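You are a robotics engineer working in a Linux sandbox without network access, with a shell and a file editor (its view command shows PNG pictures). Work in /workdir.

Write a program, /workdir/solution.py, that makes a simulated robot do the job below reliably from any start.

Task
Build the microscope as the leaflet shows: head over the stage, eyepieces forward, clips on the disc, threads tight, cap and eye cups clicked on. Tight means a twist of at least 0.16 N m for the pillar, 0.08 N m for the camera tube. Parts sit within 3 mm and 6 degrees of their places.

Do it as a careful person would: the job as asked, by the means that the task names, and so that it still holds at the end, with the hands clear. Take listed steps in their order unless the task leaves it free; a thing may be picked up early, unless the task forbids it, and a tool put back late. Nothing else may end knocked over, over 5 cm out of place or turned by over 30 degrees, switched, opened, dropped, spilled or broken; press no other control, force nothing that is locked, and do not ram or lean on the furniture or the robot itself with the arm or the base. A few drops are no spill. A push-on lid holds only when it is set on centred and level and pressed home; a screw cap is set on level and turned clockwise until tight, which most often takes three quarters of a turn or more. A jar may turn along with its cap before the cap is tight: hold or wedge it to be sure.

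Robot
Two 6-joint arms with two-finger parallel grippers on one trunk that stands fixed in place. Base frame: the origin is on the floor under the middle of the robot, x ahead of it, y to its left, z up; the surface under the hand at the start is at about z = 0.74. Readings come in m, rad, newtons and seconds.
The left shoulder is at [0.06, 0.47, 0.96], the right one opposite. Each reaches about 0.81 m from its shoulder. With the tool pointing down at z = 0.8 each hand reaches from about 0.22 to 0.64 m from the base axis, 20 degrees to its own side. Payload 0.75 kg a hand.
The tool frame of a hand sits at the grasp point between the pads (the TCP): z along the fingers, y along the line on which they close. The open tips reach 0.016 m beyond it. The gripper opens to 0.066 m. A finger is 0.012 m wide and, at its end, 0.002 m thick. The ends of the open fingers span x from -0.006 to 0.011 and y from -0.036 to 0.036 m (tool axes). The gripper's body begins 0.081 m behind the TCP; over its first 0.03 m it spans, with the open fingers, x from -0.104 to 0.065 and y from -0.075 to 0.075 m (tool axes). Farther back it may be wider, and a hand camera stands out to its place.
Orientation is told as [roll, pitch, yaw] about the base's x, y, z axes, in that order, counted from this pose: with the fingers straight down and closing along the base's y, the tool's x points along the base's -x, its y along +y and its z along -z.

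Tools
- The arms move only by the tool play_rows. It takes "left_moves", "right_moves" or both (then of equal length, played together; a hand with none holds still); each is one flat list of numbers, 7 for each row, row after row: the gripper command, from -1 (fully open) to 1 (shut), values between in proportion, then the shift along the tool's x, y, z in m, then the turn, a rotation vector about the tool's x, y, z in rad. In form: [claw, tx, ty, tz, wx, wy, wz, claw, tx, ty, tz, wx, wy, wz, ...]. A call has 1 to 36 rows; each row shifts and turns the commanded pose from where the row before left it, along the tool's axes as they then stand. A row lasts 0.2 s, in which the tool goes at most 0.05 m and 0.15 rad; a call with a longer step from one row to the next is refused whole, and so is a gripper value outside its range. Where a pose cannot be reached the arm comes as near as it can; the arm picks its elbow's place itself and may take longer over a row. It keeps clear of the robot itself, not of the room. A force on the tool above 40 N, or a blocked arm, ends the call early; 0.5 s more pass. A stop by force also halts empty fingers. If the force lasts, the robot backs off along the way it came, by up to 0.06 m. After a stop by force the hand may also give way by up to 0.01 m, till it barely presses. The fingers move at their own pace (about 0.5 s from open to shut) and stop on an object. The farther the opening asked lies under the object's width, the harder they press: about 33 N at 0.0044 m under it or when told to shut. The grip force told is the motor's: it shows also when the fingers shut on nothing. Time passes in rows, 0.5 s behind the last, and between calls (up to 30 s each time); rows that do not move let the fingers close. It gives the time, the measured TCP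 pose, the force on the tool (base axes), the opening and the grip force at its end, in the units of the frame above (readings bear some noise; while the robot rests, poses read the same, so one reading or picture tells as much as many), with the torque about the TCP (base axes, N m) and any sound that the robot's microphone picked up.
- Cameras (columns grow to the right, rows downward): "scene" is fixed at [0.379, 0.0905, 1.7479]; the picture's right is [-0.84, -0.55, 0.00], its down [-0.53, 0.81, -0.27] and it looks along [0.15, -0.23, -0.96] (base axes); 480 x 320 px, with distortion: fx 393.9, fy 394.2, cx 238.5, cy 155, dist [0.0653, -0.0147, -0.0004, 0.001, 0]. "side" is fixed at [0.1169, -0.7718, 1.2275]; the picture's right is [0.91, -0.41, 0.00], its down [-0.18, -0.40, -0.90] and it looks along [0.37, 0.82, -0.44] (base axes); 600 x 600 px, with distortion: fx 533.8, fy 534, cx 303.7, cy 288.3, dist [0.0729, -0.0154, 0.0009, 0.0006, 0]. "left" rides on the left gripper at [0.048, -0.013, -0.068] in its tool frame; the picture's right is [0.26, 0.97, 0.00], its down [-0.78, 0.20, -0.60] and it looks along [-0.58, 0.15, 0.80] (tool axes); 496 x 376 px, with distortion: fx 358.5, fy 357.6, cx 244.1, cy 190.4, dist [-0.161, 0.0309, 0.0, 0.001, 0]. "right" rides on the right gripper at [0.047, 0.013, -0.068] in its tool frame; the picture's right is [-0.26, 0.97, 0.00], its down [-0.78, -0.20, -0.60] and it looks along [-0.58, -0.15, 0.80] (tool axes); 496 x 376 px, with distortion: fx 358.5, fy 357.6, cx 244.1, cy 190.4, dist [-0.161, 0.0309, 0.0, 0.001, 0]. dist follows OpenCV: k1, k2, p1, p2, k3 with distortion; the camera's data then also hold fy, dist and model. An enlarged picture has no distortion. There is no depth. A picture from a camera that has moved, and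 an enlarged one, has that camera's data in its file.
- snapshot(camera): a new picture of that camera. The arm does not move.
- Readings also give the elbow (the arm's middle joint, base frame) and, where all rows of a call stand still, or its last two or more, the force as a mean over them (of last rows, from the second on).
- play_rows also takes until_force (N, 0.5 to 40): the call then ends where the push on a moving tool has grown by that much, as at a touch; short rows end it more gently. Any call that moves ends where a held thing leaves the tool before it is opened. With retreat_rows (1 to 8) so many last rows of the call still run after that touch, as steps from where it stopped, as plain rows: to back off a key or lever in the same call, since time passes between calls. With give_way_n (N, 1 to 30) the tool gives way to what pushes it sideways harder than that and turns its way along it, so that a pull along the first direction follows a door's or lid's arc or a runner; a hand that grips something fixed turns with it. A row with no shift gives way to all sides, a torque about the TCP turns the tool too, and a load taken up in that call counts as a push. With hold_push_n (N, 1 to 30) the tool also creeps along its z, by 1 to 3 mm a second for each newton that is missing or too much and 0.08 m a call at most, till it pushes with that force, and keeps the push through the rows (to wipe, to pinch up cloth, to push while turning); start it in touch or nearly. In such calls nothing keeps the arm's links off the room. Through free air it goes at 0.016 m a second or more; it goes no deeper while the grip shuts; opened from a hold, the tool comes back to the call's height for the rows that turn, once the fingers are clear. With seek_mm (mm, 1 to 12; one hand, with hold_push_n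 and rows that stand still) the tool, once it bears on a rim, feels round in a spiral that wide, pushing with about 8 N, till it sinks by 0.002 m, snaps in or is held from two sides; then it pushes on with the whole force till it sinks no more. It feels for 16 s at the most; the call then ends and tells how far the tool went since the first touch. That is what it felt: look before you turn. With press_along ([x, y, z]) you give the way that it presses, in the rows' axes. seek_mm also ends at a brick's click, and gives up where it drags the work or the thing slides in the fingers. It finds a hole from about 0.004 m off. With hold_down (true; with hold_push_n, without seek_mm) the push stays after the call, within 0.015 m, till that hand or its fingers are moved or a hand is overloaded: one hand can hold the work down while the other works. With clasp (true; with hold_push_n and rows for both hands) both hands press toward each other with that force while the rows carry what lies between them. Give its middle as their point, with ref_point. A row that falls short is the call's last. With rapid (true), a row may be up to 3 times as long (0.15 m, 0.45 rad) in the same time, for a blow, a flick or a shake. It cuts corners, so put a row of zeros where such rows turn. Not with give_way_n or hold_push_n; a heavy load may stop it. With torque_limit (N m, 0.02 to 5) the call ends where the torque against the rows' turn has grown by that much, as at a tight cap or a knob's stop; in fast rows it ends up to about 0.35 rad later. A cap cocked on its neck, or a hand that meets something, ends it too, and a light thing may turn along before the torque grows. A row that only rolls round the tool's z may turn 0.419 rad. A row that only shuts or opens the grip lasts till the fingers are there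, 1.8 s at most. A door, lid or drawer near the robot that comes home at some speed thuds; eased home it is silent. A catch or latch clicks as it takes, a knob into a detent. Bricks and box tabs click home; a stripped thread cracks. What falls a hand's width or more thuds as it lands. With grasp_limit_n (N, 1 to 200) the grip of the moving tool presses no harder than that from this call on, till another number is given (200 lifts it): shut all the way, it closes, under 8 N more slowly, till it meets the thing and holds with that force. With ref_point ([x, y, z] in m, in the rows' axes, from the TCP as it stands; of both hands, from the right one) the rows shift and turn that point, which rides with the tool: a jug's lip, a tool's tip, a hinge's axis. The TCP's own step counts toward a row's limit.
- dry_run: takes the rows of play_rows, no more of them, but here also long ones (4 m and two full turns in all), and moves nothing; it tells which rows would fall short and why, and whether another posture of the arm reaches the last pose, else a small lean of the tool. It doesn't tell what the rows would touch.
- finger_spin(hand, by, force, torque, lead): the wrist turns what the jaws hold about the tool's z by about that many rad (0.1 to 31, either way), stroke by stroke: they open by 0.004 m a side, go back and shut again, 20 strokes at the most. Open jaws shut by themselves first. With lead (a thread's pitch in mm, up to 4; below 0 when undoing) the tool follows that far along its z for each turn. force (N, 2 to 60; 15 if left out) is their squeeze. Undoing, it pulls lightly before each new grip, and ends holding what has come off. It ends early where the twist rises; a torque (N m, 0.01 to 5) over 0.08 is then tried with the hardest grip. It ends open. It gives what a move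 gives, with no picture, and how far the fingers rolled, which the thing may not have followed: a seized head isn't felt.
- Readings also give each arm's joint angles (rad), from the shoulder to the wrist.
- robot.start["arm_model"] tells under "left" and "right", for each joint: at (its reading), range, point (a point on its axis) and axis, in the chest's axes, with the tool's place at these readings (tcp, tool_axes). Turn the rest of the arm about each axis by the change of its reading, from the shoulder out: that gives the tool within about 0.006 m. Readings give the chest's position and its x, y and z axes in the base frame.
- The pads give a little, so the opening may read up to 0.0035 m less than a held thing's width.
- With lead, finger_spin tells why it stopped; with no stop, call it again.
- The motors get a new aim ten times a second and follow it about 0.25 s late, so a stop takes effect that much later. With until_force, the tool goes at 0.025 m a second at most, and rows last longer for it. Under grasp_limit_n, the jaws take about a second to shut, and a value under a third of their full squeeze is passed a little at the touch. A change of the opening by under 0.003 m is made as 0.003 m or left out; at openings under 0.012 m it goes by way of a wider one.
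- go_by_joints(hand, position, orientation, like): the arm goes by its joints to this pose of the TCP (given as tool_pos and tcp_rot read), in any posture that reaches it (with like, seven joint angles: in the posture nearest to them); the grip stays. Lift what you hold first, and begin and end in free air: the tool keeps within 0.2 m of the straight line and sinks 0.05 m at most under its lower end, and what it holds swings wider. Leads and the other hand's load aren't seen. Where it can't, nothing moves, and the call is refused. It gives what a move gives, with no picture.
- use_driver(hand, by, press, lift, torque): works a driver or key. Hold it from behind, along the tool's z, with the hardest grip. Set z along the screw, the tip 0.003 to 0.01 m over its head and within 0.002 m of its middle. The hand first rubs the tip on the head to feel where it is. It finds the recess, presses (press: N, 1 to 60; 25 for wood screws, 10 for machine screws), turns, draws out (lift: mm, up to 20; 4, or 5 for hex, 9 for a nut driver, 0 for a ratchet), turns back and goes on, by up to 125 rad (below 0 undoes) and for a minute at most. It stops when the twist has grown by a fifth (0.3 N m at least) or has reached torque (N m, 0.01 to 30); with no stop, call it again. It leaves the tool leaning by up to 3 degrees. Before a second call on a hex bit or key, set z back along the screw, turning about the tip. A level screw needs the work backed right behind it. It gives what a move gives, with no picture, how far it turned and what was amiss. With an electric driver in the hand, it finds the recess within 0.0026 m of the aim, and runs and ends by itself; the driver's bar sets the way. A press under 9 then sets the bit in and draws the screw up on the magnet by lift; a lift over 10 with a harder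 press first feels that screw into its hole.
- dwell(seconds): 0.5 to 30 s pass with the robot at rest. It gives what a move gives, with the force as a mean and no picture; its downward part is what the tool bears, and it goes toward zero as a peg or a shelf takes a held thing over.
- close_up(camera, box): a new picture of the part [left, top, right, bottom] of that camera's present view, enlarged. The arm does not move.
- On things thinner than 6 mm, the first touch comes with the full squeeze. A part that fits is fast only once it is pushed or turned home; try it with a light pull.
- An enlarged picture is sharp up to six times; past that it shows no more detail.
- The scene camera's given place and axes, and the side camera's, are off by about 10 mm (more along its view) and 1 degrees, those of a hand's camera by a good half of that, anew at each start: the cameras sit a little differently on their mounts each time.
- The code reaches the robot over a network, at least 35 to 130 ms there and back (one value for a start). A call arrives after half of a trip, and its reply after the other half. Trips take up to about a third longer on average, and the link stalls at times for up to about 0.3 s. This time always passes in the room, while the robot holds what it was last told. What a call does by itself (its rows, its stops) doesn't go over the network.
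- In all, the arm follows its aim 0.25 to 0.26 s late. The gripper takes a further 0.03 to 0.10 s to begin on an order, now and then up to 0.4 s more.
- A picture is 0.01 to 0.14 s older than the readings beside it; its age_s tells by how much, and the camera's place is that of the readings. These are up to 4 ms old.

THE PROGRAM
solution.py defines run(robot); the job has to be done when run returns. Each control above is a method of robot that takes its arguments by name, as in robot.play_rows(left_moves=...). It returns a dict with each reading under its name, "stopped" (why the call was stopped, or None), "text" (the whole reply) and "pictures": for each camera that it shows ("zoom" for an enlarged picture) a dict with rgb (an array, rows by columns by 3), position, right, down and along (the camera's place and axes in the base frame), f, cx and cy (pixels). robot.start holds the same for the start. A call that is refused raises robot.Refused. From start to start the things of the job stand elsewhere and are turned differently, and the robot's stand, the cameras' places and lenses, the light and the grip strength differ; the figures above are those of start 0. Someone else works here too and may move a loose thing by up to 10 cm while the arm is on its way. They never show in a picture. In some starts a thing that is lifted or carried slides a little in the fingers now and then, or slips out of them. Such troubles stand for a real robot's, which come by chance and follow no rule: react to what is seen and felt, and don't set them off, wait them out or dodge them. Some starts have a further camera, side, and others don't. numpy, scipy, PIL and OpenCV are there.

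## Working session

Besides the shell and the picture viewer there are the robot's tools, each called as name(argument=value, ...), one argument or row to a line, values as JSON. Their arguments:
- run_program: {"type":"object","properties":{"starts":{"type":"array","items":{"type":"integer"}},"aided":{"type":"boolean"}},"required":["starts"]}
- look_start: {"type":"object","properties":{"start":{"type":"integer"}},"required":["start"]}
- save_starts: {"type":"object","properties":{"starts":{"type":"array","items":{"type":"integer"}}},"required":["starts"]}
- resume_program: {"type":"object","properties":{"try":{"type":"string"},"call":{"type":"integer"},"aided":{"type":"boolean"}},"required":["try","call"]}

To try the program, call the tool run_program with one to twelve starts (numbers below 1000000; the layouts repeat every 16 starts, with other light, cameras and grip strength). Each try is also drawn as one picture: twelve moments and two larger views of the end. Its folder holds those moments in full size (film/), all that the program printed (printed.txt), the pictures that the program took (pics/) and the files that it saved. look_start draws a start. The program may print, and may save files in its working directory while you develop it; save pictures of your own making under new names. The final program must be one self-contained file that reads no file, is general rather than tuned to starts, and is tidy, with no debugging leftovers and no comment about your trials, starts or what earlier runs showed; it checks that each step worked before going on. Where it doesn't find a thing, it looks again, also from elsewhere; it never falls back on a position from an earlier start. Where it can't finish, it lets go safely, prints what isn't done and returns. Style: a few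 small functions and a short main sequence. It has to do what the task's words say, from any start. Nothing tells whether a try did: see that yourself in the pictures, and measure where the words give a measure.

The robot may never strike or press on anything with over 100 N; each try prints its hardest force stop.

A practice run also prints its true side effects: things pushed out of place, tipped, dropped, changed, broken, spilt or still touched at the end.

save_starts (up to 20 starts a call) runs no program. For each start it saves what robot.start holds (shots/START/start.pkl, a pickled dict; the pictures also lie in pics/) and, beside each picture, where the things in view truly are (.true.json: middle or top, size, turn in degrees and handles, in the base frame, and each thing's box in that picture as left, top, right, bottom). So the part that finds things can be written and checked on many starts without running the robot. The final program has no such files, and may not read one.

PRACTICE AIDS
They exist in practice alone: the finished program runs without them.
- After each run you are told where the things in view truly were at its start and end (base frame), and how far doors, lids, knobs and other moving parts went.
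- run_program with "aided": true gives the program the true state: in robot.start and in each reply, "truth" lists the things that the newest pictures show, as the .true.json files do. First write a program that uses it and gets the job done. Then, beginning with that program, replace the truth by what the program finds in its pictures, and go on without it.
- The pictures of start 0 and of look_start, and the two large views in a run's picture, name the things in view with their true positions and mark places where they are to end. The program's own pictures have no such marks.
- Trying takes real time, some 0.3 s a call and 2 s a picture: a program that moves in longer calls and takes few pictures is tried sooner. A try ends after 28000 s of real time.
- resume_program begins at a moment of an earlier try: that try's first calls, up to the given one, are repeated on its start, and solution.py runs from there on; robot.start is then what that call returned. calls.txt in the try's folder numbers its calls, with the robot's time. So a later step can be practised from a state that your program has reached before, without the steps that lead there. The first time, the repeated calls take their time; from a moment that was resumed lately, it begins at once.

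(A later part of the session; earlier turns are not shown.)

```bash
cd /workdir && cat src/d_arm.py src/e_room.py
```

```text
# ---------------------------------------------------------------- one arm

STIFFNESS = np.array([200.0, 200.0, 500.0, 90.0, 140.0, 30.0])
LEARNING = np.array([0.15, 0.4, 0.25, 0.0, 0.1, 0.0])
OPEN = 0.066
MASS = {"pillar": 0.25, "arm": 0.35, "head": 0.55, "camera": 0.06, "eyepiece": 0.04}
LIFTABLE, SPARE = 12.0, 0.45


class Trouble(Exception):
    """A step did not come out as it should."""


class Arm:
    """Moves the true tool: it allows for the errors of the readings and for the friction in the joints."""

    def __init__(self, robot, name):
        self.robot, self.name, start = robot, name, robot.start
        self.shoulder = np.add(start["chest position"], start["arm_model"][name]["point"][1])
        self.mirror = np.array([-1, 1, 1, -1, 1, -1]) if name == "left" else np.ones(6)
        self.errors = np.zeros(18)
        self.way = np.ones(6)
        self.lag = np.zeros((2, 6))
        self.claw, self.held, self.hold, self.course, self.sounds = -1.0, None, None, None, 0
        self.note(start)
        self.aim = self.reading
        self.picture_box = [0, 0, *start["pictures"][name]["rgb"].shape[1::-1]]
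        self.last_view = View(start["pictures"][name])
        self.mount = self.given_mount = inv(self.reading) @ self.last_view.T

    def note(self, reply):
        get = lambda key: np.array(reply[f"{self.name}_{key}"])
        self.reading = frame(get("tool_pos"), Rotation.from_euler("xyz", get("tcp_rot")).as_matrix() @ DOWN_AXES)
        rough = get("joint angles")[[0, 1, 3, 4, 5, 6]] * self.mirror + [0, KINK, -KINK, 0, 0, 0]
        fine = inverse(self.shoulder, self.reading, rough)
        self.q = rough if fine is None or abs(fine - rough).max() > 0.006 else (fine + rough) / 2
        self.gap, self.force, self.torque = float(get("finger_gap")), get("ft_force"), get("torque")
        self.reply = reply
        self.sounds += "click" in reply["text"] or "snap" in reply["text"]

    def burden(self, q):
        """The moment of the held part's weight about each joint."""
        if self.held is None:
            return np.zeros(6)
        T, axes, places = forward(self.shoulder, q)
        return -9.8 * MASS.get(self.held.kind, 0.02) * cross(axes, put(self.held.mesh.middle, T @ self.hold) - places)[:, 2]

    def overload(self, q, thing):
        """By how many N m the arm and this load outweigh what the shoulder can raise; it can still hold and lower more."""
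        reach = np.hypot(*(forward(self.shoulder, q)[0][:2, 3] - self.shoulder[:2]))
        return weight(self.shoulder, q)[1] + 9.8 * reach * MASS.get(thing and thing.kind, 0) - LIFTABLE

    def bias(self, q, errors):
        return errors[:6] + np.r_[0, errors[[6, 7, 8, 8]], 0] * (weight(self.shoulder, q) + self.burden(q))

    def pose(self, q=None, errors=None):
        """Where the tool truly is at these joint readings."""
        q, errors = self.q if q is None else q, self.errors if errors is None else errors
        return moved(forward(self.shoulder + errors[9:12], q + self.bias(q, errors))[0], errors[12:])

    def joints(self, T):
        """The joint readings that put the tool at T, or None where it cannot be."""
        true = inverse(self.shoulder + self.errors[9:12], T @ inv(moved(np.eye(4), self.errors[12:])))
        if true is None:
            return None
        q = true - self.bias(true - self.errors[:6], self.errors)
        return q if (q > LOW).all() and (q < HIGH).all() else None

    def posture(self, T):
        if (q := self.joints(T)) is None:
            raise Trouble(f"a place is out of the {self.name} arm's reach")
        return q

    def trail(self, q, way):
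        """How far each joint rests from its command after moving this way."""
        own, burden = weight(self.shoulder, q), self.burden(q)
        middle = np.array([0, 0.16, 0.07, 0, 0, 0]) * abs(own)
        half = [0.07, 0, 0, 0.03, 0.08, 0.03] + np.array([0, 0.125, 0.055, 0, 0, 0]) * abs(own + burden)
        return np.radians(middle - way * half) + burden / STIFFNESS + np.where(way > 0, *self.lag)

    def send(self, commands, **options):
        """Plays rows through these commanded joint angles; tells whether they all ran."""
        rows, aim = [], self.aim
        for q in commands:
            step = twist(np.eye(4), inv(aim) @ forward(self.shoulder, q)[0])
            pieces = 1 + int(max(np.linalg.norm(step[:3]) / 0.048, np.linalg.norm(step[3:]) / 0.145))
            start = aim
            for k in range(1, pieces + 1):
                goal = moved(start, step * k / pieces)
                rows.append([self.claw, *twist(np.eye(4), inv(aim) @ goal)])
                aim = goal
        return self.play(rows, **options)

    def play(self, rows, **options):
        for k in range(0, len(rows), 36):
            self.note(self.robot.play_rows(**{self.name + "_moves": np.ravel(rows[k:k + 36]).tolist()}, **options))
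            if self.reply["stopped"]:
                self.aim = self.reading
                if self.held is not None and self.held.kind != "cup" and "left the tool" in self.reply["stopped"]:
                    raise self.loss()
                return False
            if "out of reach" in self.reply["text"]:
                self.jump(self.q)
                return False
            for row in rows[k:k + 36]:
                self.aim = moved(self.aim, row[1:])
        return True

    def loss(self):
        """Notes that the held part is gone."""
        part, self.held = self.held, None
        part.T, part.lost = frame([*(self.pose() @ self.hold)[:2, 3], TABLE]), True
        return Trouble(f"the {part.kind} slipped out of the fingers")

    def follow(self, path, learn=False, **options):
        """Goes through these joint readings, taking up the joints' slack wherever one turns back."""
        commands, last = [], self.q
        for q in path:
            way = np.where(abs(q - last) > 0.0012, np.sign(q - last), self.way)
            if way[1] != self.way[1]:
                commands.append(last - self.trail(last, way))
            self.way, last = way, q
            commands.append(q - self.trail(q, way))
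        done = self.send(commands, **options)
        if done and learn:
            self.lag[(self.way < 0).astype(int), np.arange(6)] += LEARNING * np.clip(self.q - last, -0.01, 0.01)
        return done

    def sweep(self, *stops):
        """Goes from stop to stop in joint space."""
        path, last = [], self.q
        for q in stops:
            length = np.linalg.norm(self.pose(q)[:3, 3] - self.pose(last)[:3, 3])
            toil = (last - q)[1] * (max(self.overload(last, self.held), self.overload(q, self.held)) > -0.8)
            count = 1 + int(max(abs(q - last).max() / 0.09, length / 0.035, toil / 0.012))
            path += list(np.linspace(last, q, count + 1)[1:])
            last = q
        if not self.follow(path, learn=True):
            raise Trouble(f"the {self.name} arm was stopped on its way")

    def line(self, *goals, pace=0.012, **options):
        """Goes straight from tool pose to tool pose, by at most pace per row."""
        start, path = self.pose(), [self.q]
        for goal in goals:
            step = twist(np.eye(4), inv(start) @ goal)
            count = 1 + int(max(np.linalg.norm(step[:3]), 0.2 * np.linalg.norm(step[3:])) / pace)
            for k in range(1, count + 1):
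                path.append(self.posture(moved(start, step * k / count)))
                if abs(path[-1] - path[-2]).max() > 2:
                    raise Trouble(f"the {self.name} wrist is at its end")
            start = goal
        return self.follow(path[1:], **options)

    def lift(self, height):
        """Raises the tool: straight up, or by the elbow alone where the shoulder cannot."""
        _, axes, places = forward(self.shoulder, self.q)
        way = np.cross(axes[2], places[4] - places[2]) if self.overload(self.q, self.held) > SPARE else UP
        self.line(shifted(self.pose(), height * way / way[2]), pace=0.005)

    def slant(self, goal, direction, slope=0.3):
        """Sets the course of a feed: a line to the goal, so slanted that waist, shoulder and elbow never have to turn back on it."""
        waist, shoulder, elbow = np.linalg.inv(jacobian(self.shoulder, self.posture(goal)))[:3, :3]
        steer = np.array([waist, elbow, direction])
        sideways, rates = np.linalg.inv(steer)[:, :2], steer[:2] @ direction
        way = np.where(rates > [0, 0.2], 1, -1)
        most = rates[1] - shoulder @ direction / (shoulder @ sideways[:, 1]) if rates[1] > 0.2 else np.inf
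        wanted = way * np.maximum(way * rates, slope / np.linalg.norm(sideways, axis=0))
        line = direction + sideways @ (np.minimum(wanted, [np.inf, abs(most) / 2]) - rates)
        self.course = line, steer, way, abs(most)
        return line

    def run_up(self, goal, direction, distance, slope=0.3):
        """Goes down the course to the start of a feed."""
        line = self.slant(goal, direction, slope)
        return self.line(*[shifted(goal, -d * line) for d in (distance + 0.01, distance)], pace=0.006, learn=True)

    def shift(self, step):
        return self.play([[self.claw, *(step @ self.aim[:3, :3]), 0, 0, 0]])

    def softness(self, direction):
        """How far the tool gives way for each newton."""
        return ((direction @ jacobian(self.shoulder, self.q)[:3]) ** 2 / STIFFNESS).sum()

    def feed(self, goal, point=np.zeros(3), short=0.0, pace=0.001):
        """Steers a point of the tool down the course to its goal, or short of it, till it meets something; gives what it misses by."""
        line, steer, way, most = self.course
        lost, free, miss = 0.0, self.force, put(point, goal) - put(point, self.pose())
        while miss @ steer[2] > short + pace / 2 and lost < 0.004 + 6 * self.softness(steer[2]):
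            left = miss @ steer[2]
            step = np.clip(left / 4, pace, 4 * pace)
            turns = steer[:2] @ (step * line + 0.7 * np.clip(miss - left * line, -0.003, 0.003))
            if not self.shift(np.linalg.solve(steer, [*np.minimum(way * np.maximum(way * turns, 0), [np.inf, most * step]), step])):
                break
            miss = put(point, goal) - put(point, self.pose())
            gain = left - miss @ steer[2]
            lost = lost + step - gain if gain < 0.3 * step else 0.0
            if (free - self.force) @ steer[2] > 10:
                break
        if lost > 0.002 and not self.reply["stopped"]:
            self.shift(-lost * line)
        return miss

    def drive(self, direction, depth, force, goal=None, enough=0.0):
        """Pushes ahead till it is that deep, clicks or bears this force, and shakes if that is not deep enough; gives how far it got."""
        start, heard = self.pose(), self.sounds
        offset, across = self.q - inverse(self.shoulder, self.aim, self.q), np.cross(direction, [0, 1, 0])
        got, push, step, stalls = 0.0, 0.0, 0.0015, 0
        while got < depth and stalls < 2 + 6 * (got < enough) and self.sounds == heard:
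            guide = start if goal is None or got < 0.008 else shifted(goal, direction * ((start - goal)[:3, 3] @ direction))
            shake = min(0.002, 0.0005 * stalls) * (stalls > 1) * rot(2.4 * stalls * direction) @ across
            q = self.joints(shifted(guide, (got + step) * direction + shake))
            if q is None:
                break
            J = jacobian(self.shoulder, q)
            rates = np.linalg.solve(J, np.r_[direction + shake / 0.001, 0, 0, 0])
            edge, other = self.trail(q, np.sign(rates)), self.trail(q, -np.sign(rates))
            offset = np.where((abs(offset - edge) > 0.4 * abs(other - edge)) & (abs(rates) > 0.25), edge, offset)
            if not self.send([q - offset + J[:3].T @ direction * push / STIFFNESS]):
                break
            gain = (self.pose() - start)[:3, 3] @ direction - got
            got += max(gain, 0)
            if gain < 0.4 * step:
                push, step, stalls = min(force, 1.3 * push + 1.5), 0.0015, stalls + (push >= force)
            else:
                push, stalls = max(0, push - gain / self.softness(direction)), 0
                step = np.clip(min(got, depth - got) / 4, 0.0015, 0.008)
        self.send([self.q - offset])
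        self.way = np.where(offset > self.trail(self.q, np.zeros(6)), -1, 1)
        return got

    def jump(self, q):
        """Goes by the joints through free air, which also makes the commanded pose known."""
        T = forward(self.shoulder, q)[0]
        like = np.insert((q - [0, KINK, -KINK, 0, 0, 0]) * self.mirror, 2, 0)
        angles = Rotation.from_matrix(T[:3, :3] @ DOWN_AXES).as_euler("xyz")
        with contextlib.suppress(self.robot.Refused):
            self.note(self.robot.go_by_joints(hand=self.name, position=T[:3, 3].tolist(), orientation=angles.tolist(), like=like.tolist()))
            self.aim = T

    def open(self, gap=OPEN):
        self.claw = float(np.clip(1 - gap / 0.033, -1, 1))
        self.play([[self.claw, 0, 0, 0, 0, 0, 0]] * 2)

    def shut(self, force):
        self.claw = 1.0
        self.play([[1, 0, 0, 0, 0, 0, 0]] * 6, grasp_limit_n=force)

    def look(self):
        """A picture from the hand, with the camera's true pose."""
        reply = self.robot.close_up(camera=self.name, box=self.picture_box)
        view = View(reply["pictures"]["zoom"])
        self.q = self.q + np.linalg.solve(jacobian(self.shoulder, self.q), twist(self.reading, view.T @ inv(self.given_mount)))
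        self.reading, view.T = view.T @ inv(self.given_mount), self.pose() @ self.mount
        self.last_view = view
        return view


# ---------------------------------------------------------------- things, free space and ways through it

TABLE = 0.74
ROUND = set(SHAPES) - {"base", "rest", "head", "arm", "clip"}
HOLDERS = {"rest": [("eyepiece", (0, y, 0.004), 0) for y in (-0.019, -0.079)] + [("clip", (0, y, 0.008), np.pi) for y in (0.04, 0.086)],
           "foot": [("pillar", (0, 0, 0.008), 0)], "cradle": [("camera", (0, 0, 0.002), 0)]}


class Thing:
    """A part or holder and its pose; it rides on the holder that it stands in or on the part that it has been fitted to."""

    def __init__(self, kind, T):
        self.kind, self.T, self.mesh, self.parent, self.riders = kind, T, SHAPES[kind], None, []
        self.match, self.lost, self.tries = 0.0, False, 0

    @property
    def upright(self):
        return self.T[2, 2] > 0.995

    @property
    def fitted(self):
        return self.parent is not None and self.parent.kind not in HOLDERS

    def move_to(self, T):
        for rider in self.riders:
            rider.move_to(T @ inv(self.T) @ rider.T)
        self.T = T

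    def join(self, parent):
        if self.parent is not None:
            self.parent.riders.remove(self)
        if parent is not None:
            parent.riders.append(self)
        self.parent = parent


def heavy(thing):
    return thing is not None and MASS.get(thing.kind, 0) > 0.2


def solid_points(spacing, *sections):
    """Points on a solid that is given by sections (x0, x1, y0, y1, z at x0, z at x1)."""
    return Mesh(loft([[(x1, y0, z1), (x1, y1, z1), (x0, y1, z0), (x0, y0, z0)] for x0, x1, y0, y1, z0, z1 in sections], BLACK)).cloud(spacing)


FINGER = np.r_[solid_points(0.005, (-23, 15, 5, 23, -34, -34), (-5, 5, 0, 2, 16, 16)),
               solid_points(0.012, (-30, 23, 6, 28, -78, -78), (-30, 23, 6, 28, -52, -52), (-23, 15, 5, 23, -34, -34))]
FINGER = FINGER[np.argsort(-FINGER[:, 2])]
TIPS = 2 * int((FINGER[:, 2] > -0.004).sum())
PALM = np.r_[solid_points(0.014, (-36, 29, -75, 75, -118, -118), (-30, 23, -75, 75, -78, -78)),
             solid_points(0.012, (38, 61, -24, 24, -90, -80), (38, 52, -24, 24, -76, -66)),
             solid_points(0.014, (-115, -76, -26, 26, -129, -145), (-101, -40, -26, 26, -94, -118))]


def hand_points(arm, q, gap):
    """Points on the hand and forearm, each with a radius; the fingertips come first."""
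    T, (_, _, at_joint) = arm.pose(q), forward(arm.shoulder, q + arm.errors[:6])
    finger = FINGER + [0, gap / 2, 0]
    near = put(np.r_[np.stack([finger, finger * [1, -1, 1]], 1).reshape(-1, 3), PALM], T)
    links = np.r_[np.linspace(put(-0.125 * UP, T), at_joint[4], 4), np.linspace(at_joint[4], at_joint[2], 9)]
    return np.r_[near, links], np.repeat([0, 0.01, 0.045], [2 * len(FINGER), len(PALM), len(links)])


def step_aside(arm, q, rng):
    """A posture near this one: swung about the wrist, drawn back and raised, or changed at random."""
    overloaded, near = arm.overload(q, arm.held) > SPARE, None
    if rng.random() < 0.25 + 0.6 * overloaded:
        raised = q - np.eye(6)[2] * overloaded * rng.random() * max(0, q[2] - 0.22)
        R = rot([*rng.uniform(-0.15, 0.15, 2), 0]) @ rot(rng.uniform(-1.3, 1.3) * UP) @ forward(arm.shoulder, q)[0][:3, :3]
        near = inverse(arm.shoulder, frame(forward(arm.shoulder, raised)[2][4] + HAND * R[:, 2], R), q)
    elif rng.random() < 0.5:
        back, rise = rng.uniform(0, 0.12, 2) * rng.integers(2, size=2) + 0.01
        near = arm.joints(shifted(arm.pose(q) @ frame(-back * UP), rise * UP))
    if near is not None and (near > LOW + [0, 0, 0.08, 0, 0.12, 0]).all() and (near < HIGH).all() and abs(near - q).max() < 1.6:
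        return near
    step = rng.uniform(0.05, 0.5) * rng.normal([0, -0.6, 0, 0, 0, 0], [0.5, 0.5, 0.8, 0.7, 0.7, 0.7])
    return np.clip(q + step * [1, not overloaded, 1, 1, 1, 1], LOW + [0, 0, 0.25, 0, 0.15, 0], HIGH)


def route(arm, goal, passable):
    """The shortest chain of passable legs that is found as two trees of postures grow from the ends, or None."""
    rng, outward, inward, tried = np.random.default_rng(int(arm.reply["clock"])), [[arm.q]], [[goal]], set()
    length = lambda chain: np.linalg.norm(np.diff(chain, axis=0) * [2, 2, 1.3, 0.6, 0.6, 0.3], axis=1).sum()
    for growth in (0, 12, 12, 16, 24, 32, 48, 64):
        for _ in range(growth):
            ahead, behind = (tree[int(len(tree) * rng.random() ** 2)] for tree in (outward, inward))
            a, b = step_aside(arm, ahead[-1], rng), step_aside(arm, behind[0], rng)
            outward += [ahead + [a]] * passable(ahead[-1], a)
            inward += [[b] + behind] * passable(b, behind[0])
        pairs = set(itertools.product(range(len(outward)), range(len(inward)))) - tried
        for i, j in sorted(pairs, key=lambda pair: length(outward[pair[0]] + inward[pair[1]]))[:100]:
            tried.add((i, j))
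            if passable(outward[i][-1], inward[j][0]):
                return outward[i][1:] + inward[j]


class Room:
    """The things on the table and the two arms."""

    def __init__(self, robot):
        self.robot, self.things = robot, []
        self.right_edge, self.left_edge, self.scene_error, self.settled = -0.26, 0.18, 0.0, None
        self.arms = [Arm(robot, name) for name in ("right", "left")]

    def all(self, kind):
        return [thing for thing in self.things if thing.kind == kind]

    def one(self, kind):
        return self.all(kind)[0]

    def but(self, *things):
        return [thing for thing in self.things if thing not in things]

    def other(self, arm):
        return self.arms[arm is self.arms[0]]

    def nearest_first(self, thing):
        return sorted(self.arms, key=lambda arm: np.linalg.norm(thing.T[:3, 3] - arm.shoulder))

    def space(self, points, radii, things, spared=()):
        """The least distance of these balls from the furniture and the things; fingertips may come near the spared ones."""
        x, y, z = (points - [np.mean([arm.errors[9] for arm in self.arms]), 0, 0]).T
        furniture = np.minimum.reduce([z - TABLE + 0.006 * (np.arange(len(z)) < TIPS) * bool(spared),
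                                       np.maximum(x - 0.19, z - 0.84),
                                       np.maximum((0.765 - x) * 0.88 + (z - TABLE) * 0.47, z - 1.03),
                                       np.maximum.reduce([self.left_edge - y, 0.42 - x, z - TABLE - 0.025])])
        least = min(0.06, (furniture - radii).min())
        centres = np.reshape([put(thing.mesh.middle, thing.T) for thing in things], (-1, 3))
        for thing, distance in zip(things, (cdist(centres, points) - radii).min(1)):
            if distance - thing.mesh.radius > least:
                continue
            first, room_for = (TIPS, np.maximum(radii[TIPS:] - 0.007, 0)) if thing in spared else (0, radii)
            local, tree = put(points[first:], inv(thing.T)), thing.mesh.tree
            near = np.linalg.norm(np.maximum(0, np.maximum(tree.mins - local, local - tree.maxes)), axis=1) - room_for < least
            if near.any():
                least = min(least, (tree.query(local[near])[0] - room_for[near]).min())
        return least

    def clearance(self, arm, q, gap=None, things=None, spared=(), load=None, alone=True):
        """The free space round the arm at these joint readings, and round the load (points in the tool frame)."""
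        points, radii = hand_points(arm, q, arm.gap if gap is None else gap)
        if load is not None:
            points, radii = np.r_[points, put(load, arm.pose(q))], np.r_[radii, np.zeros(len(load))]
        least = self.space(points, radii, things or self.but(arm.held), spared)
        other = self.other(arm)
        if not alone and np.linalg.norm(other.reading[:3, 3] - points[0]) < 0.5:
            theirs, their_radii = hand_points(other, other.q, other.gap)
            distance, k = cKDTree(theirs).query(points)
            least = min(least, (distance - radii - their_radii[k]).min() - 0.01)
        return least

    def travel(self, arm, goal, margin=0.03):
        """Takes the arm and its load to these joint readings, round whatever stands between."""
        load = None if arm.held is None else put(arm.held.mesh.coarse, arm.hold)
        room_at = lambda q: self.clearance(arm, q, load=load, alone=False)
        lean = lambda q: np.arccos(min(1, (arm.pose(q) @ arm.hold)[2, 2])) if heavy(arm.held) else 0
        ends = [(arm.pose(q)[:3, 3], room_at(q)) for q in (arm.q, goal)]

        def free(q):
            tip, least = arm.pose(q)[:3, 3], margin / ease
            return lean(q) < 0.35 * ease + max(lean(arm.q), lean(goal)) \
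                and room_at(q) >= min(least, *(space + 5 * least * np.linalg.norm(tip - end) - 0.002 for end, space in ends))

        def passable(a, b):
            path = np.linspace(a, b, 2 + int(abs((b - a) * [2, 2, 1.3, 1, 1, 0.6]).max() / 0.05))[1:]
            return bool(b[1] > a[1] - 0.001 or all(arm.overload(q, arm.held) < SPARE + 0.05 * (ease - 1) for q in path)) \
                and all(free(q) for first in (3, 1, 2, 0) for q in path[first::4])

        for ease in (1, 1.5, 2.3, 3.5):
            if stops := route(arm, goal, passable):
                return arm.sweep(*stops)
        raise Trouble(f"no free way for the {arm.name} arm")

    def home(self, arm):
        side = np.sign(arm.shoulder[1])
        return inverse(arm.shoulder, tool([0.24, 0.7 * side, 1.06], 0.8 * side, 0.1))

    def park(self, arm):
        if abs(arm.q - self.home(arm)).max() > 0.1:
            self.travel(arm, self.home(arm))
            arm.jump(self.home(arm))

    def scene(self, view, arm=None, but=None):
        """Everything that may hide something else from this camera, in its frame."""
        world = inv(view.T)
        meshes = [(t.mesh, world @ t.T) for t in self.but(but, arm and arm.held)]
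        if arm is not None:
            meshes.append((fingers(arm.gap), inv(arm.mount)))
            if arm.held not in (None, but):
                meshes.append((arm.held.mesh, inv(arm.mount) @ arm.hold))
        return meshes


def strain(q):
    """How awkward a posture is: nearly stretched, with the wrist nearly straight or wound up."""
    if q is None or q[2] < 0.36 or q[4] < 0.24 or (q > HIGH - 0.05).any() or (q < LOW + 0.05).any():
        return np.inf
    return (0.6 / q[2]) ** 2 + (0.3 / q[4]) ** 2 + 0.1 * q[3] ** 2 + 0.04 * q[5] ** 2


def sights(room, arm, point, near, far, margin):
    """Easy and free postures from which the hand's camera looks at a point."""
    rng, outward = np.random.default_rng(int(arm.reply["clock"])), np.arctan2(*(point - arm.shoulder)[1::-1])
    for _ in range(2000):
        camera = tool(point, outward + rng.uniform(-1.2, 1.2), rng.uniform(0.3, 1.05), rng.uniform(-1.3, 1.3) + np.pi / 2)
        q = arm.joints(camera @ frame(-rng.uniform(near, far) * UP) @ inv(arm.mount))
        if strain(q) < 2.5 and room.clearance(arm, q) > margin:
            yield q
```

```bash
cd /workdir && cat src/f_calib.py src/g_survey.py
```

```text
# ---------------------------------------------------------------- calibration of an arm on the microscope's base

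ERROR_SPREAD = np.r_[[0.05] * 6, 0.003, 0.003, 0.008, [0.02] * 3, [0.005] * 3, [0.015] * 3]
FINGERTIPS = (0.0039, 0.0, 0.0)
BASE_MARKS = np.array([(x, y, 0.02) for x in (-0.1, 0, 0.1) for y in (-0.07, 0.07)])


def viewpoints(room, arm, count):
    """Postures, as unlike as can be, from which the hand's camera sees the base."""
    found = list(itertools.islice(sights(room, arm, put(0.02 * UP, room.one("base").T), 0.2, 0.34, 0.055), 120))
    chosen = [min(found, key=strain)]
    while len(chosen) < count:
        chosen.append(max(found, key=lambda q: min(np.linalg.norm((q - c) * [2, 2, 1.5, 1, 1, 0.7]) for c in chosen)))
    order = chosen[:1]
    while len(order) < count:
        order.append(min((q for q in chosen if not any(q is o for o in order)), key=lambda q: abs(q - order[-1]).sum()))
    return order


def solve_errors(arm, base, sightings):
    """Fits the arm's errors to the base's poses as its camera saw them; gives each sighting's misfit in pixels."""
    def misfits(errors):
        pairs = [(put(BASE_MARKS, inv(arm.pose(q, errors) @ arm.mount) @ base.T), put(BASE_MARKS, T)) for q, T in sightings]
        return np.array([310 * (a[:, :2] / a[:, 2:] - b[:, :2] / b[:, 2:]).ravel() for a, b in pairs])

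    def residuals(x):
        errors = x * ERROR_SPREAD
        return np.r_[np.arcsinh(misfits(errors) / 1.5).ravel() * 1.5, x]

    arm.errors = least_squares(residuals, arm.errors / ERROR_SPREAD + 1e-3, max_nfev=25).x * ERROR_SPREAD
    return np.sqrt((misfits(arm.errors) ** 2).mean(1))


def find_fingers(arm, views):
    """The camera's pose on the tool, from the fingers' outline: they alone stay dark in every picture."""
    view = copy.copy(views[0])
    view.__dict__.pop("slopes", None)
    bright = np.sort([v.image for v in views], axis=0)[-2]
    level = cv2.threshold(bright.mean(2).clip(0, 255).astype(np.uint8), 0, 255, cv2.THRESH_OTSU)[0]
    view.image = bright.clip(level - 12, level + 12)
    mesh, usual, tries = fingers(arm.gap), inv(moved(np.eye(4), arm.errors[12:]) @ arm.mount) @ frame(FINGERTIPS), []
    mesh.crease[:] = False
    for depth in np.arange(-0.006, 0.007, 0.003):
        start = shifted(usual, depth * UP)
        start = shifted(start, put(0.01 * UP, slide(view, mesh, start, 30)[0]) - put(0.01 * UP, start))
        tries.append(fit(view, mesh, start, usual, [0.004] * 3 + [0.005] * 3, reaches=(8, 8, 6, 6, 4, 4, 3, 3, 2, 2)))
    T, quality = max(tries, key=lambda found: found[1])
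    if quality < 0.4:
        raise Trouble(f"the {arm.name} fingers were not recognised")
    return inv(T)


def calibrate(room, arm):
    """Finds the errors of the arm's readings and the true place of its camera."""
    base, views, sightings = room.one("base"), [], []
    for q in viewpoints(room, arm, 9):
        room.travel(arm, q, 0.05)
        view = arm.look()
        views.append(view)
        others = room.scene(view, arm, base)
        T = slide(view, base.mesh, inv(view.T) @ base.T, 70 if len(sightings) < 4 else 30, others)[0]
        for _ in range(2):
            others = [(m, T @ inv(base.T) @ view.T @ U) for m, U in room.scene(view, None, base)] + others[-1:]
            T, quality = fit(view, base.mesh, T, T, [0.02] * 3 + [0.1] * 3, others, (10, 8, 6, 5, 4, 3, 2, 2, 1.5, 1.5))
        if quality > 0.4:
            sightings.append((arm.q, T))
            misfit = solve_errors(arm, base, sightings)
    if len(sightings) < 6 or np.sort(misfit)[5] > 2:
        raise Trouble(f"the {arm.name} camera did not recognise the base")
    mount = find_fingers(arm, views)
    arm.errors[12:] = twist(np.eye(4), moved(np.eye(4), arm.errors[12:]) @ arm.mount @ inv(mount))
    arm.mount = mount


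# ---------------------------------------------------------------- finding the things with the scene camera

AREA = np.array([[0.17, -0.38], [0.8, 0.42]])
FLAT = [0.02, 0.02, 1e-4, 1e-4, 1e-4, 0.1]
STANDING = [0.02, 0.02, 0.0015, 0.004, 0.004, 0.2]
LOOSE, CLOSE = [0.008] * 3 + [0.15] * 3, [0.001] * 3 + [0.02] * 3
SHADES = {"disc": 1.45, "tube": 1.0, "collar": 0.45, "cap": 0.43, "cup": 0.24}


def overview(room):
    """A plan view of the work place at 1 mm a pixel, joined from enlarged parts of the scene camera's picture."""
    whole = View(room.robot.start["pictures"]["scene"])
    x, y, z = whole.T[:3, 3]
    size = np.rint(1000 * (AREA[1] - AREA[0])[::-1]).astype(int)
    plan_view = View({"position": [x, y, z], "right": [0, -1, 0], "down": [-1, 0, 0], "along": -UP, "f": 1000 * (z - TABLE),
                      "cx": 1000 * (AREA[1, 1] - y), "cy": 1000 * (AREA[1, 0] - x), "rgb": np.zeros((*size[::-1], 3), np.uint8)})
    grid = np.array([(a, b, TABLE) for a in np.linspace(*AREA[:, 0], 12) for b in np.linspace(*AREA[:, 1], 12)])
    wanted = np.clip(whole.pixels(put(grid, inv(whole.T))), 0, whole.size)
    tile = whole.size * whole.f / plan_view.f * 1.1
    low, high = np.maximum(wanted.min(0) - 3, 0), np.minimum(wanted.max(0) + 3, whole.size)
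    rays = lambda view: view.T[:3, :3] @ [[1, 0, -view.centre[0]], [0, 1, -view.centre[1]], [0, 0, view.f]]
    for corner in itertools.product(*map(np.linspace, low, high - tile, np.ceil((high - low) / (tile - 5)).astype(int))):
        if ((wanted > corner) & (wanted < corner + tile)).all(1).any():
            part = View(room.robot.close_up(camera="scene", box=[int(a) for a in (*corner, *corner + tile)])["pictures"]["zoom"])
            cv2.warpPerspective(part.rgb, np.linalg.solve(rays(plan_view), rays(part)), size, plan_view.rgb, borderMode=cv2.BORDER_TRANSPARENT)
    plan_view.T[2, 3] += room.scene_error
    return plan_view


def blank(view, thing):
    """Takes a thing that has been found out of the further search."""
    for rings, _ in thing.mesh.placed(inv(view.T) @ thing.T):
        hull = cv2.convexHull(view.pixels(rings.reshape(-1, 3)).astype(np.int32))
        cv2.fillConvexPoly(view.slopes, hull, (0, 0))
        cv2.polylines(view.slopes, [hull], True, (0, 0), 5)


def shade(view, mesh, T):
    """How bright a shape's patch of the picture is beside the table."""
    u, v = np.clip(view.pixels(put(mesh.tree.data, T)).astype(int), 0, view.size - 1).T
    return (np.median(view.rgb[v, u]) + 1) / np.median(view.rgb[200:600, 200:700])


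def hunt(view, mesh, starts, spread, count, others=()):
    """The best fits, with their qualities, of a shape that is slid level from these poses."""
    peaks = [slide(view, mesh, inv(view.T) @ T, 42, others, np.array([1, 1, 0])) for T in starts]
    return [search(view, mesh, [T], spread, others, 0.006) for T, _ in sorted(peaks, key=lambda peak: -peak[1])[:count]]


def tiles(view, mesh):
    """The places on the table near which the plan view has edges left."""
    edges = np.argwhere(np.linalg.norm(view.slopes, axis=2) > 0.55)[:, ::-1]
    grid = np.array(list(itertools.product(np.arange(0.23, 0.78, 0.08), np.arange(-0.31, 0.34, 0.08), [TABLE])))
    return [p for p, uv in zip(grid, view.pixels(put(grid, inv(view.T)))) if (abs(edges - uv).max(1) < 42 + 400 * mesh.radius).sum() > 30]


def find(view, thing, least):
    """Searches the table for an upright thing with what it holds; tells whether it was found with this quality."""
    mesh = Mesh(*thing.mesh.solids, *(solid for rider in thing.riders if not rider.fitted for solid in rider.mesh.placed(inv(thing.T) @ rider.T)))
    unlike = lambda T: thing.kind in SHADES and abs(np.log(shade(view, mesh, T) / SHADES[thing.kind]))
    for headings in [[0]] if thing.kind in ROUND else [range(-30, 31, 5), range(0, 360, 5)]:
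        starts = [yawed(p, np.radians(a)) for p in tiles(view, mesh) for a in headings]
        T, quality = max(hunt(view, mesh, starts, unspun(thing.kind, FLAT), 12), key=lambda found: found[1] - 0.4 * unlike(found[0]), default=(0, 0))
        if quality > least:
            thing.move_to(view.T @ T)
            return True
    return False


def keep_news(room, view, sought):
    """Leaves in the plan view only the edges that may be the sought things': new ones that belong to no known thing."""
    if room.settled is not None:
        change = (cv2.blur(np.linalg.norm(view.slopes - room.settled, axis=2), (3, 3)) > 0.3).astype(np.uint8)
        view.slopes *= cv2.dilate(cv2.erode(change, np.ones((3, 3))), np.ones((7, 7)))[..., None]
    for thing in room.things:
        may_bear = room.settled is not None and thing.kind in ("base", "disc", "rest", "foot")
        if thing not in sought and thing.parent not in sought and not may_bear:
            blank(view, thing)


def review(room):
    """Looks over the table and searches it for each loose thing that is not seen as it was last; marks those that stay lost."""
    view = overview(room)
    edges, match = view.slopes.copy(), lambda thing: locate(room, None, thing, view, FLAT if thing.upright else CLOSE)
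    seen = {thing: match(thing) for thing in room.things if thing.parent is None and not thing.lost}
    sought = [thing for thing in seen if seen[thing] < max(0.3, thing.match - 0.1)]
    keep_news(room, view, sought + [thing for thing in room.things if thing.lost])
    for thing in sought:
        if find(view, thing, max(0.42, seen[thing] + 0.1, thing.match - 0.2)):
            seen[thing] = match(thing)
            for part in (thing, *thing.riders):
                blank(view, part)
        else:
            thing.lost = thing.kind in GRIPS or not thing.match
    for thing in seen:
        thing.match = seen[thing] if thing in sought or not thing.match else thing.match
    if not any(thing.lost for thing in room.things):
        room.settled = edges
    return view


def survey(room):
    """Lists the things and finds them; the size of the base in the picture tells the scene camera's true height."""
    for kind in ("base", "rest", "head", "arm", "foot", "cradle", "disc", "cap", "cup", "cup", "collar", "tube"):
        holder = Thing(kind, frame((-1, 0, TABLE)))
        room.things.append(holder)
        for part, place, heading in HOLDERS.get(kind, ()):
            room.things.append(Thing(part, holder.T @ yawed(place, heading)))
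            room.things[-1].join(holder)
    base, view = room.one("base"), overview(room)
    if find(view, base, 0.42) and locate(room, None, base, view, [0.02, 0.02, 0.05, 1e-4, 1e-4, 0.1]) > 0.6:
        room.scene_error = TABLE - base.T[2, 3]
    base.T = frame((-1, 0, TABLE))
    for _ in range(3):
        for thing in room.things:
            thing.lost = False
        review(room)
        missing = [thing.kind for thing in room.things if thing.lost]
        if not missing:
            room.left_edge = max(0.18, room.one("head").T[1, 3] + 0.055)
            room.right_edge = min(thing.T[1, 3] for thing in room.things)
            return
    raise Trouble("not found: " + ", ".join(missing))


# ---------------------------------------------------------------- finding a part that may have fallen

SLIGHT = [(0, 0), (15, 0), (-15, 0), (0, 15), (0, -15)]
LEANS = {"clip": [(0, 0), (0, 13), (90, 0), (-90, 0), (180, 0)], "head": SLIGHT, "arm": SLIGHT,
         "pillar": [(0, 0), (0, 80), (0, 90), (0, 100)], "disc": [(0, 0), (0, 15), (0, 30)], "collar": [(0, 0), (0, 15), (0, 30), (0, 90)]}


def resting(mesh, lean):
    """The pose in which a shape, leaning by these degrees about x and y, has its middle over the origin and rests on it."""
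    R = rot(np.radians([*lean, 0]))
    return frame([*-(R @ mesh.middle)[:2], -(mesh.v @ R[2]).min()], R)


def guesses(view, thing, places, spread, others=()):
    """Poses of a part that rests near one of these places, leaning any way; the best fitting come first."""
    found = []
    for lean in LEANS.get(thing.kind, [(0, a) for a in (0, 20, 40, 60, 78, 90, 102, 135, 180)]):
        rest = resting(thing.mesh, lean)
        count = 1 if thing.kind in ROUND and lean[1] % 180 == 0 else int(np.clip(900 * thing.mesh.radius, 24, 72))
        starts = [yawed(p, 2 * np.pi * k / count) for p in places for k in range(count)]
        found += [(quality, view.T @ T @ rest) for T, quality in hunt(view, Mesh(*thing.mesh.placed(rest)), starts, spread, 3, others)]
    return [T for _, T in sorted(found, key=lambda guess: -guess[0])]


def ground(room, thing):
    """The height of what a part may be lying on."""
    points = np.concatenate([put(other.mesh.tree.data, other.T) for other in room.but(thing)]) - put(thing.mesh.middle, thing.T) * [1, 1, 0]
    return points[(np.hypot(*points.T[:2]) < 0.012) & (points[:, 2] < TABLE + 0.06), 2].max(initial=TABLE)


def make_out(room, thing):
    """Looks at the place of a part from two sides; gives the pose that agrees best with both pictures, and how well."""
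    arm, lead, rated = room.nearest_first(thing)[0], thing.T, []
    views = [go_and_look(room, arm, thing) for _ in range(2)]
    places = [(*put(thing.mesh.middle, lead)[:2], z) for z in {TABLE, ground(room, thing)}]
    for thing.T in [lead, *guesses(views[0], thing, places, LOOSE, room.scene(views[0], arm, thing))[:12]]:
        qualities = [locate(room, arm, thing, view, spread, span) for spread, span in ((LOOSE, 0.006), (CLOSE, 0.002)) for view in views]
        rated.append((np.mean(qualities[2:]) + 0.02 * thing.upright, thing.T))
    return max(rated, key=lambda option: option[0])


def look_for(room, plan_view, thing):
    """Finds a lost part however it lies, by going to each place where the plan view shows something like it."""
    last, leads = thing.T, [thing.T] * (thing.parent is not None)
    for T in guesses(plan_view, thing, tiles(plan_view, thing.mesh), FLAT):
        if len(leads) < 3 and all(np.linalg.norm(put(thing.mesh.middle, T) - put(thing.mesh.middle, U)) > 0.03 for U in leads):
            leads.append(T)
    for thing.T in [*leads, last]:
        with contextlib.suppress(Trouble):
            quality, T = make_out(room, thing)
            if quality > 0.45:
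                if np.linalg.norm(T[:3, 3] - last[:3, 3]) > 0.005:
                    thing.join(None)
                thing.T, thing.lost, thing.match = tidied(thing, T, last), False, 0.0
                return
    thing.T, room.settled = last, None


def tidied(thing, T, last):
    """A pose that is nearly upright is made so; a round part keeps its last spin near its last place, and else has its y axis level."""
    if thing.kind in ROUND:
        toward = last[:3, 0] if T[:3, 2] @ last[:3, 2] > 0.99 else UP
        T = T @ yawed((0, 0, 0), np.arctan2(toward @ T[:3, 1], toward @ T[:3, 0]))
    if T[2, 2] > 0.995:
        T = yawed((*T[:2, 3], TABLE if T[2, 3] < TABLE + 0.002 else T[2, 3]), np.arctan2(T[1, 0], T[0, 0]))
    return T


def find_all(room, needed):
    """Makes sure where the loose things are."""
    plan_view = review(room)
    for thing in room.things:
        if thing.lost:
            look_for(room, plan_view, thing)
    if needed.lost:
        raise Trouble(f"the {needed.kind} was not found")
```

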